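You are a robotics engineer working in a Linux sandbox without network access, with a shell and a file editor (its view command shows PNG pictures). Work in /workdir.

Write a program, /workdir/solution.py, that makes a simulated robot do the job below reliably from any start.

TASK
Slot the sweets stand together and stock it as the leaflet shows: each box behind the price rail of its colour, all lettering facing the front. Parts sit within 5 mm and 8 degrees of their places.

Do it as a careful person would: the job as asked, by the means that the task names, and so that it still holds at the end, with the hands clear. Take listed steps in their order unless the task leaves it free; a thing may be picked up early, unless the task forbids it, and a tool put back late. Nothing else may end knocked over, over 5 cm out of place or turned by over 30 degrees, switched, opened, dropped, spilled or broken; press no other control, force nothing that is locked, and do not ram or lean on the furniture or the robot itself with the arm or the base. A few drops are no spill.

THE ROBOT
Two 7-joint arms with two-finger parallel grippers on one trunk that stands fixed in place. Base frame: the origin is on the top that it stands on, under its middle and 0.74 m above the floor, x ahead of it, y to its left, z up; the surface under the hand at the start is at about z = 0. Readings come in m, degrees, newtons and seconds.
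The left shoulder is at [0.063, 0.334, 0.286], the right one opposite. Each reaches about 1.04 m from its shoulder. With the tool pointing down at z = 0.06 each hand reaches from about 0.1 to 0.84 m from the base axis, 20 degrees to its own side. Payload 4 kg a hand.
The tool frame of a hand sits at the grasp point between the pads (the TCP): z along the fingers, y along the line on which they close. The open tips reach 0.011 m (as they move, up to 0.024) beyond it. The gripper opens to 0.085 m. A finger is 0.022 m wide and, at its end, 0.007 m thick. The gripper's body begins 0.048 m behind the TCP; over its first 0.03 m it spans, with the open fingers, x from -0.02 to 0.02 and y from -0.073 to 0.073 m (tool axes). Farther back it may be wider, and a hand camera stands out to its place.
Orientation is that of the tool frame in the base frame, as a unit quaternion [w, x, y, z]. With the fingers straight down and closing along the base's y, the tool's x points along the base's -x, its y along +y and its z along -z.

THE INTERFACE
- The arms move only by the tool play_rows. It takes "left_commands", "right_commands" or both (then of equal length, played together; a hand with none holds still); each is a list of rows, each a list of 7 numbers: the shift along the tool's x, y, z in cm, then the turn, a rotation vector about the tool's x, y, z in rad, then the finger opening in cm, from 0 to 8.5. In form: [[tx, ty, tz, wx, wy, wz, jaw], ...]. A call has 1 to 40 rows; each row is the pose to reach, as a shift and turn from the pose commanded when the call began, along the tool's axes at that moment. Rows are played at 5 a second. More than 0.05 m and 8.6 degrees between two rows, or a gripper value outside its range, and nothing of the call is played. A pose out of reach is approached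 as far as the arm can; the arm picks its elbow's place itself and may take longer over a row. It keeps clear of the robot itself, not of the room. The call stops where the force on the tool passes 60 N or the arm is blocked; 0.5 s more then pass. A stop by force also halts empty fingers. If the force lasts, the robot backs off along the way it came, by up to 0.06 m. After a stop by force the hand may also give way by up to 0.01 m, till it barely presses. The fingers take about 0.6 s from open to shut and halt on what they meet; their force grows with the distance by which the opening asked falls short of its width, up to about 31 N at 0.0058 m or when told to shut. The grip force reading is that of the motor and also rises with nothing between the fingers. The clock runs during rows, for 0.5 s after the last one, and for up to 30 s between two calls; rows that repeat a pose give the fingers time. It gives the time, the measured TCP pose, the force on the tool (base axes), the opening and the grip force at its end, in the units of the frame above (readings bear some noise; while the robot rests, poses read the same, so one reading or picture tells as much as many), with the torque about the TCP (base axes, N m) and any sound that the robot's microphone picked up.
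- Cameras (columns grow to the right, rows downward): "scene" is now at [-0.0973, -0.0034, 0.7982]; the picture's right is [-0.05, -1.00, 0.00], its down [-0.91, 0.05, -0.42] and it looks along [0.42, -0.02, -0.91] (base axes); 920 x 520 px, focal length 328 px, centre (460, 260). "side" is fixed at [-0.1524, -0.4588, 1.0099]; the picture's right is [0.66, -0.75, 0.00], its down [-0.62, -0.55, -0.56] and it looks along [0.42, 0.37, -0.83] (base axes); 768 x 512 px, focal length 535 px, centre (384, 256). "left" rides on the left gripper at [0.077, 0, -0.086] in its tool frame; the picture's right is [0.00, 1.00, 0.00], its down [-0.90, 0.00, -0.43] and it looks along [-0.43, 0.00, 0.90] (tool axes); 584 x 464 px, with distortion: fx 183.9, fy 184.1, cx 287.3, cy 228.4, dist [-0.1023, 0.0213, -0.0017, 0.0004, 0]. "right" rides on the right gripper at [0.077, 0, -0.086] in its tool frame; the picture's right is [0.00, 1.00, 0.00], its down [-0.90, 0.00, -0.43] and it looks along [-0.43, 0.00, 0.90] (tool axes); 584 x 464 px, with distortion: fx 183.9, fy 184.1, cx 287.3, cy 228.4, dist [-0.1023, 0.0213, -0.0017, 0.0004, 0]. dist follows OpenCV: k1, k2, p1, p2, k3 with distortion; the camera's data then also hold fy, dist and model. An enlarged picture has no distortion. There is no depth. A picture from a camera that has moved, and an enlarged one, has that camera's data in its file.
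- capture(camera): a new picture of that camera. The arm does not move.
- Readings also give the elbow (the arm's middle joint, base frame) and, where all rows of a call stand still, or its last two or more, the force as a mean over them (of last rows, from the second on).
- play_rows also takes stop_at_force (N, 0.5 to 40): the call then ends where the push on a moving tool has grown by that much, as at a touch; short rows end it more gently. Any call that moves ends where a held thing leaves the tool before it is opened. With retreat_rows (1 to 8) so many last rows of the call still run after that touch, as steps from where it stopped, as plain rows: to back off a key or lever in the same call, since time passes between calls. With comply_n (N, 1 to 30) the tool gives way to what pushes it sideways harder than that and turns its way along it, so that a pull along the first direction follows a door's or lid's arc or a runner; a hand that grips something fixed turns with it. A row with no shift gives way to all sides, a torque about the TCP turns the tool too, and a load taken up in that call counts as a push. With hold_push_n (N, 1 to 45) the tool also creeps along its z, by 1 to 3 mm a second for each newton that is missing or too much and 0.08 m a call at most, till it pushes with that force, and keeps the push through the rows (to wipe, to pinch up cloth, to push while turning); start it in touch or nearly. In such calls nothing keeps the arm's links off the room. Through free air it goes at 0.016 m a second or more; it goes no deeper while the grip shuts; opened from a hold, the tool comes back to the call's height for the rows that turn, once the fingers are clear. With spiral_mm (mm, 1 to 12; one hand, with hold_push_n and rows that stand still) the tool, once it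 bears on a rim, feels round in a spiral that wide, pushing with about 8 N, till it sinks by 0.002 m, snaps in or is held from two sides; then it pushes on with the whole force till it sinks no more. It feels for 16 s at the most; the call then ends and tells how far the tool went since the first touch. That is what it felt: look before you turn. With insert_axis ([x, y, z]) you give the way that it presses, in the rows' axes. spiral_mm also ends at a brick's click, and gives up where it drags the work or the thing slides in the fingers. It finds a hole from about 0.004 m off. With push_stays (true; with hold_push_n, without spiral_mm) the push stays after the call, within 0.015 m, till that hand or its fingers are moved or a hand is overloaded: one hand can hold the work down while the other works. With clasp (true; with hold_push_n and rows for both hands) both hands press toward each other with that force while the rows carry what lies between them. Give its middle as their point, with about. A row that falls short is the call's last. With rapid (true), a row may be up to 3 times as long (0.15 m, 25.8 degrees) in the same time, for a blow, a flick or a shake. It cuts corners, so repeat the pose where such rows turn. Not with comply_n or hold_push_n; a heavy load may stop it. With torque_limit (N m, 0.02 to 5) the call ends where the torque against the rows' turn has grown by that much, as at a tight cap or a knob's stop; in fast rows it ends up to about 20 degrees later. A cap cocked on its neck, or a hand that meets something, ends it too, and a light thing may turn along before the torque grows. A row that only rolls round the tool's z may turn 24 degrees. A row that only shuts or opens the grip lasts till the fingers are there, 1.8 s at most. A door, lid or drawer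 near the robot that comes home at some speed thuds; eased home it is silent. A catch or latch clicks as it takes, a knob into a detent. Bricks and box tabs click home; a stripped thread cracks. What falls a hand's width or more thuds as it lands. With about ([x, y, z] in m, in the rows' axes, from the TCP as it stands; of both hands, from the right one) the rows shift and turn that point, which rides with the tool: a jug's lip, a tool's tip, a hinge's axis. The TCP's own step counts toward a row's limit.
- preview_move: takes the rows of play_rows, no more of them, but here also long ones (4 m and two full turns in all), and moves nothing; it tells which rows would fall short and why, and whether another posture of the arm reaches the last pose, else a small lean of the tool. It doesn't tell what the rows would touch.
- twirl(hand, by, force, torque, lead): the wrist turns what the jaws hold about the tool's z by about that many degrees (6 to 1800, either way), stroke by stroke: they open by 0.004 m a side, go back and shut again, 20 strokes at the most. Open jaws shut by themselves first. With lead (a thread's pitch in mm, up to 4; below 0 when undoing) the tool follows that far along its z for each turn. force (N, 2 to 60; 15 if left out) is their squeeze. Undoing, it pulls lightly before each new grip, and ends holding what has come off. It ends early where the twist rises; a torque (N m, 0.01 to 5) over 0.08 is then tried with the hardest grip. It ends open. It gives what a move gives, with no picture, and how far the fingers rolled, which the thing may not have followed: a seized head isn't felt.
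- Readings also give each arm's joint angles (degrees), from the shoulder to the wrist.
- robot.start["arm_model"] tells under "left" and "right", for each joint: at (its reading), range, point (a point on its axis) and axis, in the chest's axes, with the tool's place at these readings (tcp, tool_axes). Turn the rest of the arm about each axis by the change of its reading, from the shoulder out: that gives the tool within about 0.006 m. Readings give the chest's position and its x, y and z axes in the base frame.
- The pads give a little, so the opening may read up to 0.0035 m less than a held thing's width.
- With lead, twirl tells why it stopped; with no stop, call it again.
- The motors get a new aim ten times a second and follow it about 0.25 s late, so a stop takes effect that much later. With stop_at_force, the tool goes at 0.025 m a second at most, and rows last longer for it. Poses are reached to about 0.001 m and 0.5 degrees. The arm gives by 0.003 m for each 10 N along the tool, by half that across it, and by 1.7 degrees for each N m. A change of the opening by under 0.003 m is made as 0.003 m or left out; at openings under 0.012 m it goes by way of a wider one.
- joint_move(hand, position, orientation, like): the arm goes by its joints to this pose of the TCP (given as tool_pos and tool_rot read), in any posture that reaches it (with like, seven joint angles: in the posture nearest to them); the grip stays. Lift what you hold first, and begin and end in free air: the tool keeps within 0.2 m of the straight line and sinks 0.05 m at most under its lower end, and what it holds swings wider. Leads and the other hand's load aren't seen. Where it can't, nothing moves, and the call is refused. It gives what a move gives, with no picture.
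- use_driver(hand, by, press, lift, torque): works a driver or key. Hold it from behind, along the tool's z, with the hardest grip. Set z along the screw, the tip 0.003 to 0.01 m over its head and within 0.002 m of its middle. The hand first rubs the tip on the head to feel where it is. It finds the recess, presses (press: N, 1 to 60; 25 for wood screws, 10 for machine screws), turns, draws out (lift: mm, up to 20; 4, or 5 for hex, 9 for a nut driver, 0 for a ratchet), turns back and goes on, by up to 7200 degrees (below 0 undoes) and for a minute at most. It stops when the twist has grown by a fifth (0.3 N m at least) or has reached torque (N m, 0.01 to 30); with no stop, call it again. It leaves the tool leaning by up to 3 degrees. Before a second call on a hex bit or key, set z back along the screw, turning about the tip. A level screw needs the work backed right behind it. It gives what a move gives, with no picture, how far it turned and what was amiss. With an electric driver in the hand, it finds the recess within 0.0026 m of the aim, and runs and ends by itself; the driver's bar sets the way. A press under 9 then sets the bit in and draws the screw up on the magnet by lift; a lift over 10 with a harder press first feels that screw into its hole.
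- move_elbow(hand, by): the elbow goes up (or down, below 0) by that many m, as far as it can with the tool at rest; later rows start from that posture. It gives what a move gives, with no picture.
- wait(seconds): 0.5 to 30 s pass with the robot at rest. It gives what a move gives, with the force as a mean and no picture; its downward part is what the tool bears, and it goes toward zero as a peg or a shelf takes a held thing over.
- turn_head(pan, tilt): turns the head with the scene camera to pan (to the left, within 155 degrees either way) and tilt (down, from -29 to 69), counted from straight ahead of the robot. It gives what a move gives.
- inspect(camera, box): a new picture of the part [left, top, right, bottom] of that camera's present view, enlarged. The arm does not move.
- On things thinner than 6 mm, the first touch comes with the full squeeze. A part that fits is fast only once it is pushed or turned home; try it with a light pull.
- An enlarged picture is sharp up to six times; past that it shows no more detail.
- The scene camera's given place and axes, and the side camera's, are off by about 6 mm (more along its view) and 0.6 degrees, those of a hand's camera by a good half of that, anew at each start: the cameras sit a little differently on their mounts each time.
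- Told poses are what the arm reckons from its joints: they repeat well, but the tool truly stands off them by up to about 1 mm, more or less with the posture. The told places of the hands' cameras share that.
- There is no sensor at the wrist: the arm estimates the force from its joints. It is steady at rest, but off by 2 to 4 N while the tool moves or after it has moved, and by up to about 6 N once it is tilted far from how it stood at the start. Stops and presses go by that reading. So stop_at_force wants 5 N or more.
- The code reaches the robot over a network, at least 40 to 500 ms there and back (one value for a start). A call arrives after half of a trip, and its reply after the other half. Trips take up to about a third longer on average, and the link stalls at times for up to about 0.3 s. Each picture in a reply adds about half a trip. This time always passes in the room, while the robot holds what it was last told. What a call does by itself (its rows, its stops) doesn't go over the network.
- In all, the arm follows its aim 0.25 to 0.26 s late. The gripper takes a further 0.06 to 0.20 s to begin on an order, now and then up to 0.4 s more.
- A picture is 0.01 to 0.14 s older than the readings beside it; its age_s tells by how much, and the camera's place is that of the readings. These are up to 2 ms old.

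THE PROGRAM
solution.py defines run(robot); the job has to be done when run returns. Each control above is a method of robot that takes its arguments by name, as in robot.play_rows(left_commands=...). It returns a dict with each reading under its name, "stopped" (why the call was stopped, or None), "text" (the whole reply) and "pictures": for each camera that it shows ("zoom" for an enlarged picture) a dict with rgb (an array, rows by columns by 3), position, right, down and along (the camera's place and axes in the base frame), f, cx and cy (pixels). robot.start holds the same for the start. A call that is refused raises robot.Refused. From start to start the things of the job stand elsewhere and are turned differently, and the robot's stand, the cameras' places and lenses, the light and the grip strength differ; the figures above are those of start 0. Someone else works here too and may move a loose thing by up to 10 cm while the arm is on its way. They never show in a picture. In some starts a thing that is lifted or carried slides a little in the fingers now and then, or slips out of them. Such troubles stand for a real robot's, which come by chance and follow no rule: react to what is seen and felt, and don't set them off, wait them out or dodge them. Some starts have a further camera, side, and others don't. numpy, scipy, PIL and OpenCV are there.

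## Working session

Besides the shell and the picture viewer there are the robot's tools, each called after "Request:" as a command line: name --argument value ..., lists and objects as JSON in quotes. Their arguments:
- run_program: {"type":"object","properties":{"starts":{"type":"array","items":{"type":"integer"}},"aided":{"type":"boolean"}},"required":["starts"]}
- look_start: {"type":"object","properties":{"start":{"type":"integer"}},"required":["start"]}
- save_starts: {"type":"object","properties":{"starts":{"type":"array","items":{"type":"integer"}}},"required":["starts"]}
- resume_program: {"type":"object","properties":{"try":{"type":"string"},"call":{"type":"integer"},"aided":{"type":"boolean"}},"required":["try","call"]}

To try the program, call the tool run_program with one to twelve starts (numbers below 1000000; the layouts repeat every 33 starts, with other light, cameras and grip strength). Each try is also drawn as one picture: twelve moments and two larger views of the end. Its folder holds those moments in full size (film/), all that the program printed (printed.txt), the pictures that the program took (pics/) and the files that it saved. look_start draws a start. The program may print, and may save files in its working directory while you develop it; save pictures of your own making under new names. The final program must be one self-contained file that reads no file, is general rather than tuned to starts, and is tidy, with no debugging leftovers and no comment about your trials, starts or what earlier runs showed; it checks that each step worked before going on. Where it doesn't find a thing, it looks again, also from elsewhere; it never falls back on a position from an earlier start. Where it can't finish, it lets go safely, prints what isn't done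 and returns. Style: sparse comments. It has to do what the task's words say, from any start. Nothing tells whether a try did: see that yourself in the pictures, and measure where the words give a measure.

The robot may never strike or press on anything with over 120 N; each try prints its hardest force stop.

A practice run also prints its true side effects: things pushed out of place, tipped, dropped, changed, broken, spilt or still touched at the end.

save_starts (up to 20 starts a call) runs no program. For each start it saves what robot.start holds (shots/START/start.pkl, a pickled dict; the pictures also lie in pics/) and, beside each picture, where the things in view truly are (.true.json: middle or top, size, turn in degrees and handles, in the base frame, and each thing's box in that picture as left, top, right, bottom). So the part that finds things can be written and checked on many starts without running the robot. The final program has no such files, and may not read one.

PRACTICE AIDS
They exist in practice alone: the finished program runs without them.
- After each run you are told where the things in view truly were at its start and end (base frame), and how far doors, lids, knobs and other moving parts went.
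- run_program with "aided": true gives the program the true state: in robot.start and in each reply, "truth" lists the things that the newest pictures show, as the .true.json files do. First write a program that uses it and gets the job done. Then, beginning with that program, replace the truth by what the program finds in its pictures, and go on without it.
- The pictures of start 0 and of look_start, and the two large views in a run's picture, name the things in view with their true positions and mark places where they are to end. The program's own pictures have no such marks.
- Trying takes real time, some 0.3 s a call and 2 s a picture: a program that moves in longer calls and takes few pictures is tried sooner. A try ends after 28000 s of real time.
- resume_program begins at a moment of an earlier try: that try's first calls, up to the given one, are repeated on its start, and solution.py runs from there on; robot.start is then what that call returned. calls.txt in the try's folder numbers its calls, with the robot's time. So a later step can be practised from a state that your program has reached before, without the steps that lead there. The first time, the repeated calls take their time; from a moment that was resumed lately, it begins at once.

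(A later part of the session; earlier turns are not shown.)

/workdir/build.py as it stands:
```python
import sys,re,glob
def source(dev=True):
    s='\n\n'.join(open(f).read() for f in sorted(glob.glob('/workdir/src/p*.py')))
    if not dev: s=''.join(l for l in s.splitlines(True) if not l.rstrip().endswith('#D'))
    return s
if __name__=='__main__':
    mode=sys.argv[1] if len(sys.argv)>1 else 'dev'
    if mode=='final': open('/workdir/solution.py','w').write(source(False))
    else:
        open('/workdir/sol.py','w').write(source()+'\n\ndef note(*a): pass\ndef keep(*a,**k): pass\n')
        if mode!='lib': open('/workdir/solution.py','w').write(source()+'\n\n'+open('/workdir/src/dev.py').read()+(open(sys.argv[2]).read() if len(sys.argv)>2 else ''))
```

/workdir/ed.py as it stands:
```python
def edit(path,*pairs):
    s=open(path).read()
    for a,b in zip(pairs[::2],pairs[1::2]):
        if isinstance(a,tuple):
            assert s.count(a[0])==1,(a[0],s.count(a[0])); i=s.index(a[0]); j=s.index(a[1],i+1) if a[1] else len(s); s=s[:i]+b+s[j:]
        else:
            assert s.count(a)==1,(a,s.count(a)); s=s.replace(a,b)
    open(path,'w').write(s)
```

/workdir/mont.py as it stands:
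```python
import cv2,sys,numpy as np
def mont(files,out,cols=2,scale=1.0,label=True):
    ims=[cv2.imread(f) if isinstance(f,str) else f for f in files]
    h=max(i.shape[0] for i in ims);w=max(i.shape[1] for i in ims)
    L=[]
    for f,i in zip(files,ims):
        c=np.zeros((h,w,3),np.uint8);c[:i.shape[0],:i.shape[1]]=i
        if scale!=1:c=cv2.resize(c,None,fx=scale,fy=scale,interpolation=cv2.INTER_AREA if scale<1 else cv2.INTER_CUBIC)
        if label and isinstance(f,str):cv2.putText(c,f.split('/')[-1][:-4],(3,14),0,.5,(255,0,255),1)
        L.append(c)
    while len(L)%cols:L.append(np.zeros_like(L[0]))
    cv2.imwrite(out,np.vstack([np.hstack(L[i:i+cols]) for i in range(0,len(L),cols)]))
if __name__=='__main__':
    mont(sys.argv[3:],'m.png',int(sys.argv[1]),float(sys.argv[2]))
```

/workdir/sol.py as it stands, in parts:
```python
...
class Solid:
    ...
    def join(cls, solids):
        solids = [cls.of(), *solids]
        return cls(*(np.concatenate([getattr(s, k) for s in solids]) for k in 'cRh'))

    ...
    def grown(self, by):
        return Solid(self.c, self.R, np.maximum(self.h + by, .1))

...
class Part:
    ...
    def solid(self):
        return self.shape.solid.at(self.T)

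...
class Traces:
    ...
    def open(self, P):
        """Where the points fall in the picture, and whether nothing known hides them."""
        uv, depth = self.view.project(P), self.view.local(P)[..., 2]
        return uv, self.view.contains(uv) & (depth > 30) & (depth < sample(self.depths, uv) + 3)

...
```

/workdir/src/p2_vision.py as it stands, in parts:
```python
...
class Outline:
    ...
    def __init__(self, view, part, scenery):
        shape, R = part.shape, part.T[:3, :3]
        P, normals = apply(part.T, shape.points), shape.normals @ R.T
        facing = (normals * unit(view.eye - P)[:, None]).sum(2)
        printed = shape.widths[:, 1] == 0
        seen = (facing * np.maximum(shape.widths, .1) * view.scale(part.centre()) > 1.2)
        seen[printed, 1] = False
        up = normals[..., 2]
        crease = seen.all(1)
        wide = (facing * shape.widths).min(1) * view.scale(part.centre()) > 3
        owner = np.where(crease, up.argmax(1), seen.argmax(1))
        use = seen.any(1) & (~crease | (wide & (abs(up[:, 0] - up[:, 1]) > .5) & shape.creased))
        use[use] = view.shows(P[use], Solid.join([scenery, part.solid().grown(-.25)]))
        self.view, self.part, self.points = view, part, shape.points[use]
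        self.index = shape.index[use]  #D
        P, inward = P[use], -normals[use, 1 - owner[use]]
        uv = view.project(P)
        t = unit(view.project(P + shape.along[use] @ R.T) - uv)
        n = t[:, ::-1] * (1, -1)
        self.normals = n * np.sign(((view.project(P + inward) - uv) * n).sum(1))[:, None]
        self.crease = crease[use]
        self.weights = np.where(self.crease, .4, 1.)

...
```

```bash
cd /workdir && tail -c +29001 src/p6_job.py; cat droptest.py; cat lf.sh
```

```text
  elif self.undone():
                    self.advance()
                else:
                    return None
                trouble = None
            except FAULTS as fault:
                note('SETBACK', fault if isinstance(fault, Setback) else traceback.format_exc())  #D
                trouble = fault
            tries += bool(trouble) or .25
            if self.seats and len(self.undone()) < fewest:
                tries, fewest, self.banned = 0, len(self.undone()), set()
        return trouble

    def finish(self):
        for arm in self.body.arms:
            with suppress(*FAULTS):
                if arm.held:
                    self.put_away(arm)
        for arm in self.body.arms:
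            with suppress(*FAULTS):
                self.rest(arm)


_start = Job.deliver
_rng, _done = [None], set()
def _deliver(self, arm, seat):
    i = self.seats.index(seat)
    if _rng[0] is None:
        _rng[0] = np.random.default_rng(int(abs(self.body.robot.start['right_tool_pos'][0]) * 1e4) + SEED)
        _rng.append([int(_rng[0].choice(c)) for c in CHOICES])
    rng = _rng[0]
    if i in _rng[1] and i not in _done:
        _done.add(i)
        way = best_place(arm, self.room(arm), seat.goals(), arm.grasp, inv(arm.grip), [(0, arm.q)], .5)
        f = float(np.clip(rng.uniform(*SPAN), 0, 1))
        if way and f > 0:
            rise, postures, sink = route(arm, self.room(arm), way.posture)
            a = arm.kin.solve(shift(z=rise) @ arm.T, arm.q)[0][0]
            Q = np.vstack([np.linspace(arm.q, a, 1 + int(rise / 25))] + [np.linspace(p, q, 2 + int(abs(p - q).max() / 4)) for p, q in zip([a] + postures, postures)])
            self.go(arm, Q[int(f * (len(Q) - 1))])
        note('TEST drop', arm.held, round(f, 2), np.round(arm.held.centre()))
        jaw = arm.jaw
        self.body.play(arm, [shift(*(rng.normal(size=2) * 8), 5) @ arm.aim], jaw=arm.width + 5)
        self.body.set_jaw(arm, jaw)
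    return _start(self, arm, seat)
Job.deliver = _deliver
#!/bin/bash
# lf.sh dir [first] [last] [width]: the recovery lines of a log
grep -E "^\[" $1/log.txt | grep -E "SETBACK|discover|plan|meet|regard|taking|missed|gripped|deliver|PLACED|lost|SIM|stop:|REFUSED|TEST|out of reach" | grep -v keep | sed -E 's/array\(//g; s/\]\)/]/g; s/np.float64//g; s/ +/ /g; s/\[ /[/g; s/ [0-9]+s [0-9]+s\]/]/; s/\. / /g; s/\.\]/]/g; s/\.,/,/g' | cut -c1-${4:-150} | sed -n "${2:-1},${3:-40}p"
```

```bash
cd /workdir && cat fk.sh; cat > /tmp/e.py <<'EOF'
from ed import edit
edit('src/p2_vision.py', "Solid.join([scenery, part.solid().grown(-.25)])", "Solid.join([scenery, part.solid().grown(-.25 if shape.creased else -.7)])")
EOF
PYTHONPATH=/workdir python3 /tmp/e.py && python3 build.py dev && python3 build.py lib; ls; time python3 fake.py 8 from:16 upto:17 drop:1:down 2>&1 | tail -5; ls out | tail -40 | head -0; ./lf.sh "out/8_from:16_upto:17_drop:1:down" 1 60
```

```text
#!/bin/bash
# fk.sh < lines of arguments
export OMP_NUM_THREADS=1
xargs -P2 -I{} bash -c 'o=$(timeout 400 python3 fake.py {} 2>&1); d=out/$(echo {} | tr " " _ | tr -d :); echo "$o" | grep -vE "^The stand|^sim" | cut -c1-170 | tr "\n" "|" | sed "s/RESULT//; s/  SIM //g; s/[][,\x27]//g; s/  */ /g"; echo " $(echo "$o" | grep -oE "cpu [0-9]+") $(grep -c SETBACK $d/log.txt)sb $(grep -c taking $d/log.txt)ho $(grep -c ASIDE $d/log.txt)as"'
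a.txt
b.txt
base_lib.py
bases.pkl
build.py
cases
cases.py
cases_make.py
cshow.py
ctest.py
dbg.py
droptest.py
ed.py
fake.py
fk.sh
lastrun.sh
lay.py
lf.sh
lg.sh
m.png
m0.png
m1.png
m18.png
m9.png
m_base.py
m_hand.py
m_room.py
m_shelf.py
m_side.py
m_side2.py
m_side3.py
meas.py
mont.py
old
out
pics
replay.py
runs
shots
sol.py
solution.py
src
start0
t_cart.py
t_cart2.py
t_det.py
t_grab.py
t_ik.py
t_ink.py
t_leaf.py
t_lean.py
t_mast.py
t_over.py
t_plan.py
t_px.py
t_red.py
t_stock.py
t_tan.py
t_top.py
t_track.py
t_why.py
t_x.py
tr.py
tr_start12.pkl
tr_start16.pkl
xb.pkl
  SIM 13 DROP red box down [ 268. -141.   28.]
The stand is assembled and stocked.
sim 106 s, real 12 s, cpu 13
RESULT ['8', 'from:16', 'upto:17', 'drop:1:down'] seated 17 of 17 picks 3 calls 62
real	0m12.709s
user	0m13.066s
sys	0m0.260s
grep: out/8_from:16_upto:17_drop:1:down/log.txt: No such file or directory
```

```bash
cd /workdir && cat droptest.py > /tmp/dt.py; echo "SEED, SPAN, CHOICES = 1, (-.5,.6), [(0,1),(2,3,4),(5,),(6,7,8),(9,10,11,12,13,14,15)]" >> /tmp/dt.py; python3 build.py dev /tmp/dt.py && cp solution.py old/sol013.py
```

```text
(no output)
```

Request:
run_program --starts '[67,68,70,71,72,74]'

```text
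start 67: the program ran to its end; ended at 3516 s after 970 calls; force stops 0; side effects: none; picture: runs/013_start67/film.png
truly, at the start (base frame, m): stepped side middle [0.368, -0.53, 0.106], turned -86.0 degrees; stepped side middle [0.412, -0.527, 0.106], turned -86.0 degrees; white shelf middle [0.093, 0.171, 0.013], turned -18.0 degrees; red price rail middle [0.236, -0.539, 0.023], turned -86.0 degrees; toffee box middle [0.194, -0.159, 0.028], turned -93.0 degrees; toffee box middle [0.081, -0.207, 0.028], turned -51.0 degrees; toffee box middle [0.189, 0.0, 0.028], turned -102.0 degrees; white shelf middle [0.28, 0.115, 0.018], turned -90.0 degrees; green price rail middle [0.28, -0.536, 0.023], turned -86.0 degrees; mint box middle [0.177, -0.337, 0.028], turned -73.0 degrees; mint box middle [0.122, -0.06, 0.028], turned -100.0 degrees; mint box middle [0.147, -0.273, 0.028], turned 66.0 degrees; white shelf middle [0.37, 0.115, 0.018], turned -90.0 degrees; blue price rail middle [0.193, -0.542, 0.023], turned -86.0 degrees; gum box middle [0.21, -0.071, 0.028], turned -96.0 degrees; gum box middle [0.141, -0.178, 0.028], turned -96.0 degrees
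truly, at the end (base frame, m): stepped side middle [0.366, -0.53, 0.106], turned -86.0 degrees; stepped side middle [0.368, -0.092, 0.11], turned 0.0 degrees; white shelf middle [0.093, 0.171, 0.013], turned -18.0 degrees; red price rail middle [0.235, -0.538, 0.023], turned -86.0 degrees; toffee box middle [0.194, -0.159, 0.028], turned -93.0 degrees; toffee box middle [0.081, -0.207, 0.028], turned -51.0 degrees; toffee box middle [0.189, 0.0, 0.028], turned -102.0 degrees; white shelf middle [0.28, 0.115, 0.018], turned -90.0 degrees; green price rail middle [0.278, -0.536, 0.023], turned -86.0 degrees; mint box middle [0.177, -0.337, 0.028], turned -73.0 degrees; mint box middle [0.122, -0.06, 0.028], turned -100.0 degrees; mint box middle [0.147, -0.273, 0.028], turned 66.0 degrees; white shelf middle [0.37, 0.115, 0.018], turned -90.0 degrees; blue price rail middle [0.191, -0.541, 0.023], turned -86.0 degrees; gum box middle [0.21, -0.071, 0.028], turned -96.0 degrees; gum box middle [0.141, -0.178, 0.028], turned -96.0 degrees
Not done: left side, right side, lowest shelf, middle shelf, top shelf, header, blue rail, green rail, red rail, left blue box, middle blue box, right blue box, left green box, middle green box, right green box, left red box, middle red box, right red box. Last trouble: a yellow header is not to be found.
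sim 3515 s, real 8025 s, cpu 1330

start 68: the program ran to its end; ended at 785 s after 359 calls; force stops 0; side effects: none; picture: runs/013_start68/film.png
truly, at the start (base frame, m): stepped side middle [0.395, -0.47, 0.106], turned -69.0 degrees; stepped side middle [0.436, -0.454, 0.106], turned -69.0 degrees; white shelf middle [0.127, 0.172, 0.009], turned 16.0 degrees; red price rail middle [0.272, -0.516, 0.023], turned -69.0 degrees; toffee box middle [0.26, -0.104, 0.028], turned -93.0 degrees; toffee box middle [0.161, -0.277, 0.028], turned -59.0 degrees; toffee box middle [0.115, -0.066, 0.028], turned -124.0 degrees; white shelf middle [0.329, 0.181, 0.018], turned -102.0 degrees; green price rail middle [0.313, -0.501, 0.023], turned -69.0 degrees; mint box middle [0.272, -0.285, 0.028], turned -90.0 degrees; mint box middle [0.205, 0.024, 0.028], turned 112.0 degrees; mint box middle [0.221, -0.266, 0.028], turned -101.0 degrees; white shelf middle [0.467, 0.134, 0.013], turned -83.0 degrees; blue price rail middle [0.23, -0.532, 0.023], turned -69.0 degrees; gum box middle [0.271, 0.024, 0.028], turned -83.0 degrees; gum box middle [0.177, -0.176, 0.028], turned -101.0 degrees
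truly, at the end (base frame, m): stepped side middle [0.418, -0.238, 0.11], turned 0.0 degrees; stepped side middle [0.418, -0.042, 0.11], turned 0.0 degrees; white shelf middle [0.406, -0.14, 0.082], turned -90.0 degrees; red price rail middle [0.324, -0.141, 0.057], turned -90.0 degrees; toffee box middle [0.26, -0.104, 0.028], turned -93.0 degrees; toffee box middle [0.161, -0.277, 0.028], turned -59.0 degrees; toffee box middle [0.115, -0.066, 0.028], turned -124.0 degrees; white shelf middle [0.346, -0.141, 0.046], turned -90.0 degrees; green price rail middle [0.385, -0.14, 0.093], turned -90.0 degrees; mint box middle [0.272, -0.285, 0.028], turned -90.0 degrees; mint box middle [0.205, 0.024, 0.028], turned 112.0 degrees; mint box middle [0.221, -0.266, 0.028], turned -101.0 degrees; white shelf middle [0.466, -0.14, 0.118], turned -90.0 degrees; blue price rail middle [0.34, -0.475, 0.02], turned -68.0 degrees; gum box middle [0.271, 0.024, 0.028], turned -83.0 degrees; gum box middle [0.177, -0.176, 0.028], turned -101.0 degrees
Not done: blue rail, left blue box, middle blue box, right blue box, left green box, middle green box, right green box, left red box, middle red box, right red box. 
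sim 682 s, real 2262 s, cpu 174

start 70: the program ran to its end; ended at 1366 s after 322 calls; force stops 0; side effects: none; picture: runs/013_start70/film.png
truly, at the start (base frame, m): stepped side middle [0.422, -0.174, 0.106], turned -79.0 degrees; stepped side middle [0.465, -0.166, 0.106], turned -79.0 degrees; white shelf middle [0.149, 0.502, 0.009], turned -177.0 degrees; red price rail middle [0.292, -0.198, 0.023], turned -79.0 degrees; toffee box middle [0.267, 0.188, 0.028], turned -98.0 degrees; toffee box middle [0.16, 0.005, 0.028], turned -81.0 degrees; toffee box middle [0.234, 0.333, 0.028], turned 82.0 degrees; white shelf middle [0.334, 0.495, 0.018], turned -91.0 degrees; green price rail middle [0.335, -0.19, 0.023], turned -79.0 degrees; mint box middle [0.266, 0.039, 0.028], turned -98.0 degrees; mint box middle [0.179, 0.242, 0.028], turned -79.0 degrees; mint box middle [0.186, 0.091, 0.028], turned -52.0 degrees; white shelf middle [0.445, 0.458, 0.018], turned -110.0 degrees; blue price rail middle [0.249, -0.206, 0.023], turned -79.0 degrees; gum box middle [0.284, 0.336, 0.028], turned -96.0 degrees; gum box middle [0.161, 0.168, 0.028], turned -89.0 degrees
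truly, at the end (base frame, m): stepped side middle [0.422, -0.174, 0.106], turned -79.0 degrees; stepped side middle [0.58, 0.069, 0.022], turned -41.0 degrees; white shelf middle [0.149, 0.502, 0.009], turned -177.0 degrees; red price rail middle [0.292, -0.198, 0.023], turned -79.0 degrees; toffee box middle [0.267, 0.188, 0.028], turned -98.0 degrees; toffee box middle [0.16, 0.005, 0.028], turned -81.0 degrees; toffee box middle [0.234, 0.333, 0.028], turned 82.0 degrees; white shelf middle [0.334, 0.495, 0.018], turned -91.0 degrees; green price rail middle [0.335, -0.19, 0.023], turned -79.0 degrees; mint box middle [0.266, 0.039, 0.028], turned -98.0 degrees; mint box middle [0.179, 0.242, 0.028], turned -79.0 degrees; mint box middle [0.186, 0.091, 0.028], turned -52.0 degrees; white shelf middle [0.445, 0.458, 0.018], turned -110.0 degrees; blue price rail middle [0.249, -0.206, 0.023], turned -79.0 degrees; gum box middle [0.284, 0.336, 0.028], turned -96.0 degrees; gum box middle [0.161, 0.168, 0.028], turned -89.0 degrees
Not done: left side, right side, lowest shelf, middle shelf, top shelf, header, blue rail, green rail, red rail, left blue box, middle blue box, right blue box, left green box, middle green box, right green box, left red box, middle red box, right red box. Last trouble: no free way for the right arm.
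sim 1366 s, real 3370 s, cpu 629

start 71: the program ran to its end; ended at 1172 s after 475 calls; force stops 0; side effects: none; picture: runs/013_start71/film.png
truly, at the start (base frame, m): stepped side middle [0.319, -0.581, 0.106], turned -99.0 degrees; stepped side middle [0.362, -0.588, 0.106], turned -99.0 degrees; white shelf middle [0.131, 0.144, 0.016], turned 77.0 degrees; red price rail middle [0.189, -0.561, 0.023], turned -99.0 degrees; toffee box middle [0.247, -0.199, 0.028], turned -96.0 degrees; toffee box middle [0.196, -0.389, 0.028], turned -98.0 degrees; toffee box middle [0.113, -0.181, 0.028], turned -61.0 degrees; white shelf middle [0.231, 0.053, 0.018], turned -89.0 degrees; green price rail middle [0.232, -0.568, 0.023], turned -99.0 degrees; mint box middle [0.257, -0.383, 0.028], turned -96.0 degrees; mint box middle [0.311, -0.062, 0.028], turned -104.0 degrees; mint box middle [0.2, -0.305, 0.028], turned -73.0 degrees; white shelf middle [0.442, 0.048, 0.006], turned 87.0 degrees; blue price rail middle [0.145, -0.554, 0.023], turned -99.0 degrees; gum box middle [0.207, -0.127, 0.028], turned -88.0 degrees; gum box middle [0.17, -0.213, 0.028], turned -93.0 degrees
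truly, at the end (base frame, m): stepped side middle [0.417, -0.338, 0.11], turned 0.0 degrees; stepped side middle [0.417, -0.142, 0.11], turned 0.0 degrees; white shelf middle [0.466, -0.24, 0.118], turned -90.0 degrees; red price rail middle [0.189, -0.559, 0.023], turned -99.0 degrees; toffee box middle [0.247, -0.199, 0.028], turned -96.0 degrees; toffee box middle [0.302, 0.03, 0.031], turned -179.0 degrees; toffee box middle [0.113, -0.181, 0.028], turned -61.0 degrees; white shelf middle [0.346, -0.241, 0.046], turned -90.0 degrees; green price rail middle [0.231, -0.564, 0.023], turned -99.0 degrees; mint box middle [0.371, 0.0, 0.028], turned -90.0 degrees; mint box middle [0.311, -0.062, 0.028], turned -104.0 degrees; mint box middle [0.2, -0.305, 0.028], turned -73.0 degrees; white shelf middle [0.405, -0.241, 0.082], turned -90.0 degrees; blue price rail middle [0.146, -0.552, 0.023], turned -99.0 degrees; gum box middle [0.207, -0.127, 0.028], turned -88.0 degrees; gum box middle [0.17, -0.213, 0.028], turned -93.0 degrees
Not done: header, blue rail, green rail, red rail, left blue box, middle blue box, right blue box, left green box, middle green box, right green box, left red box, middle red box, right red box. Last trouble: there is no way to bring the header to its place.
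sim 1172 s, real 2820 s, cpu 264

start 72: the program ran to its end; ended at 1262 s after 647 calls; force stops 0; side effects: none; picture: runs/013_start72/film.png
truly, at the start (base frame, m): stepped side middle [0.349, -0.577, 0.106], turned -108.0 degrees; stepped side middle [0.39, -0.59, 0.106], turned -108.0 degrees; white shelf middle [0.119, 0.141, 0.009], turned -177.0 degrees; red price rail middle [0.223, -0.537, 0.023], turned -108.0 degrees; toffee box middle [0.198, -0.154, 0.028], turned -114.0 degrees; toffee box middle [0.153, -0.323, 0.028], turned -70.0 degrees; toffee box middle [0.128, 0.006, 0.028], turned -80.0 degrees; white shelf middle [0.306, 0.148, 0.018], turned -77.0 degrees; green price rail middle [0.265, -0.55, 0.023], turned -108.0 degrees; mint box middle [0.243, -0.359, 0.028], turned -75.0 degrees; mint box middle [0.105, -0.1, 0.028], turned -99.0 degrees; mint box middle [0.094, -0.181, 0.028], turned -91.0 degrees; white shelf middle [0.412, 0.155, 0.018], turned -89.0 degrees; blue price rail middle [0.181, -0.523, 0.023], turned -108.0 degrees; gum box middle [0.169, -0.079, 0.028], turned -85.0 degrees; gum box middle [0.16, -0.231, 0.028], turned -101.0 degrees
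truly, at the end (base frame, m): stepped side middle [0.368, -0.288, 0.11], turned 0.0 degrees; stepped side middle [0.367, -0.092, 0.11], turned 0.0 degrees; white shelf middle [0.416, -0.19, 0.118], turned -90.0 degrees; red price rail middle [0.274, -0.189, 0.057], turned -90.0 degrees; toffee box middle [0.301, -0.128, 0.074], turned -90.0 degrees; toffee box middle [0.301, -0.252, 0.074], turned 91.0 degrees; toffee box middle [0.301, -0.189, 0.074], turned -89.0 degrees; white shelf middle [0.356, -0.19, 0.082], turned -90.0 degrees; green price rail middle [0.335, -0.19, 0.093], turned -90.0 degrees; mint box middle [0.361, -0.251, 0.11], turned -90.0 degrees; mint box middle [0.361, -0.19, 0.11], turned -90.0 degrees; mint box middle [0.36, -0.127, 0.11], turned -90.0 degrees; white shelf middle [0.296, -0.189, 0.046], turned -90.0 degrees; blue price rail middle [0.393, -0.19, 0.129], turned -90.0 degrees; gum box middle [0.421, -0.129, 0.146], turned -90.0 degrees; gum box middle [0.421, -0.252, 0.146], turned 91.0 degrees
The stand is assembled and stocked.
sim 1262 s, real 3284 s, cpu 113

start 74: the program ran to its end; ended at 1234 s after 670 calls; force stops 0; side effects: none; picture: runs/013_start74/film.png
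truly, at the start (base frame, m): stepped side middle [0.443, -0.504, 0.106], turned -95.0 degrees; stepped side middle [0.487, -0.507, 0.106], turned -95.0 degrees; white shelf middle [0.139, 0.202, 0.012], turned -169.0 degrees; red price rail middle [0.312, -0.493, 0.023], turned -95.0 degrees; toffee box middle [0.248, -0.095, 0.028], turned -99.0 degrees; toffee box middle [0.142, -0.266, 0.028], turned -89.0 degrees; toffee box middle [0.2, 0.043, 0.028], turned -75.0 degrees; white shelf middle [0.322, 0.182, 0.018], turned -90.0 degrees; green price rail middle [0.356, -0.497, 0.023], turned -95.0 degrees; mint box middle [0.333, -0.316, 0.028], turned -102.0 degrees; mint box middle [0.159, -0.034, 0.028], turned -69.0 degrees; mint box middle [0.243, -0.263, 0.028], turned -61.0 degrees; white shelf middle [0.415, 0.239, 0.018], turned 97.0 degrees; blue price rail middle [0.268, -0.489, 0.023], turned -95.0 degrees; gum box middle [0.252, -0.031, 0.028], turned -99.0 degrees; gum box middle [0.153, -0.142, 0.028], turned -65.0 degrees
truly, at the end (base frame, m): stepped side middle [0.417, -0.238, 0.11], turned 0.0 degrees; stepped side middle [0.417, -0.042, 0.11], turned 0.0 degrees; white shelf middle [0.465, -0.139, 0.118], turned -90.0 degrees; red price rail middle [0.323, -0.139, 0.057], turned -90.0 degrees; toffee box middle [0.349, -0.078, 0.074], turned -90.0 degrees; toffee box middle [0.349, -0.202, 0.074], turned 90.0 degrees; toffee box middle [0.349, -0.14, 0.074], turned -90.0 degrees; white shelf middle [0.345, -0.14, 0.046], turned -90.0 degrees; green price rail middle [0.383, -0.14, 0.093], turned -90.0 degrees; mint box middle [0.409, -0.202, 0.11], turned -90.0 degrees; mint box middle [0.41, -0.078, 0.11], turned -90.0 degrees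; mint box middle [0.41, -0.14, 0.11], turned -90.0 degrees; white shelf middle [0.405, -0.14, 0.082], turned -90.0 degrees; blue price rail middle [0.443, -0.14, 0.129], turned -90.0 degrees; gum box middle [0.471, -0.078, 0.146], turned -91.0 degrees; gum box middle [0.47, -0.202, 0.146], turned 90.0 degrees
The stand is assembled and stocked.
sim 1234 s, real 3214 s, cpu 138
```

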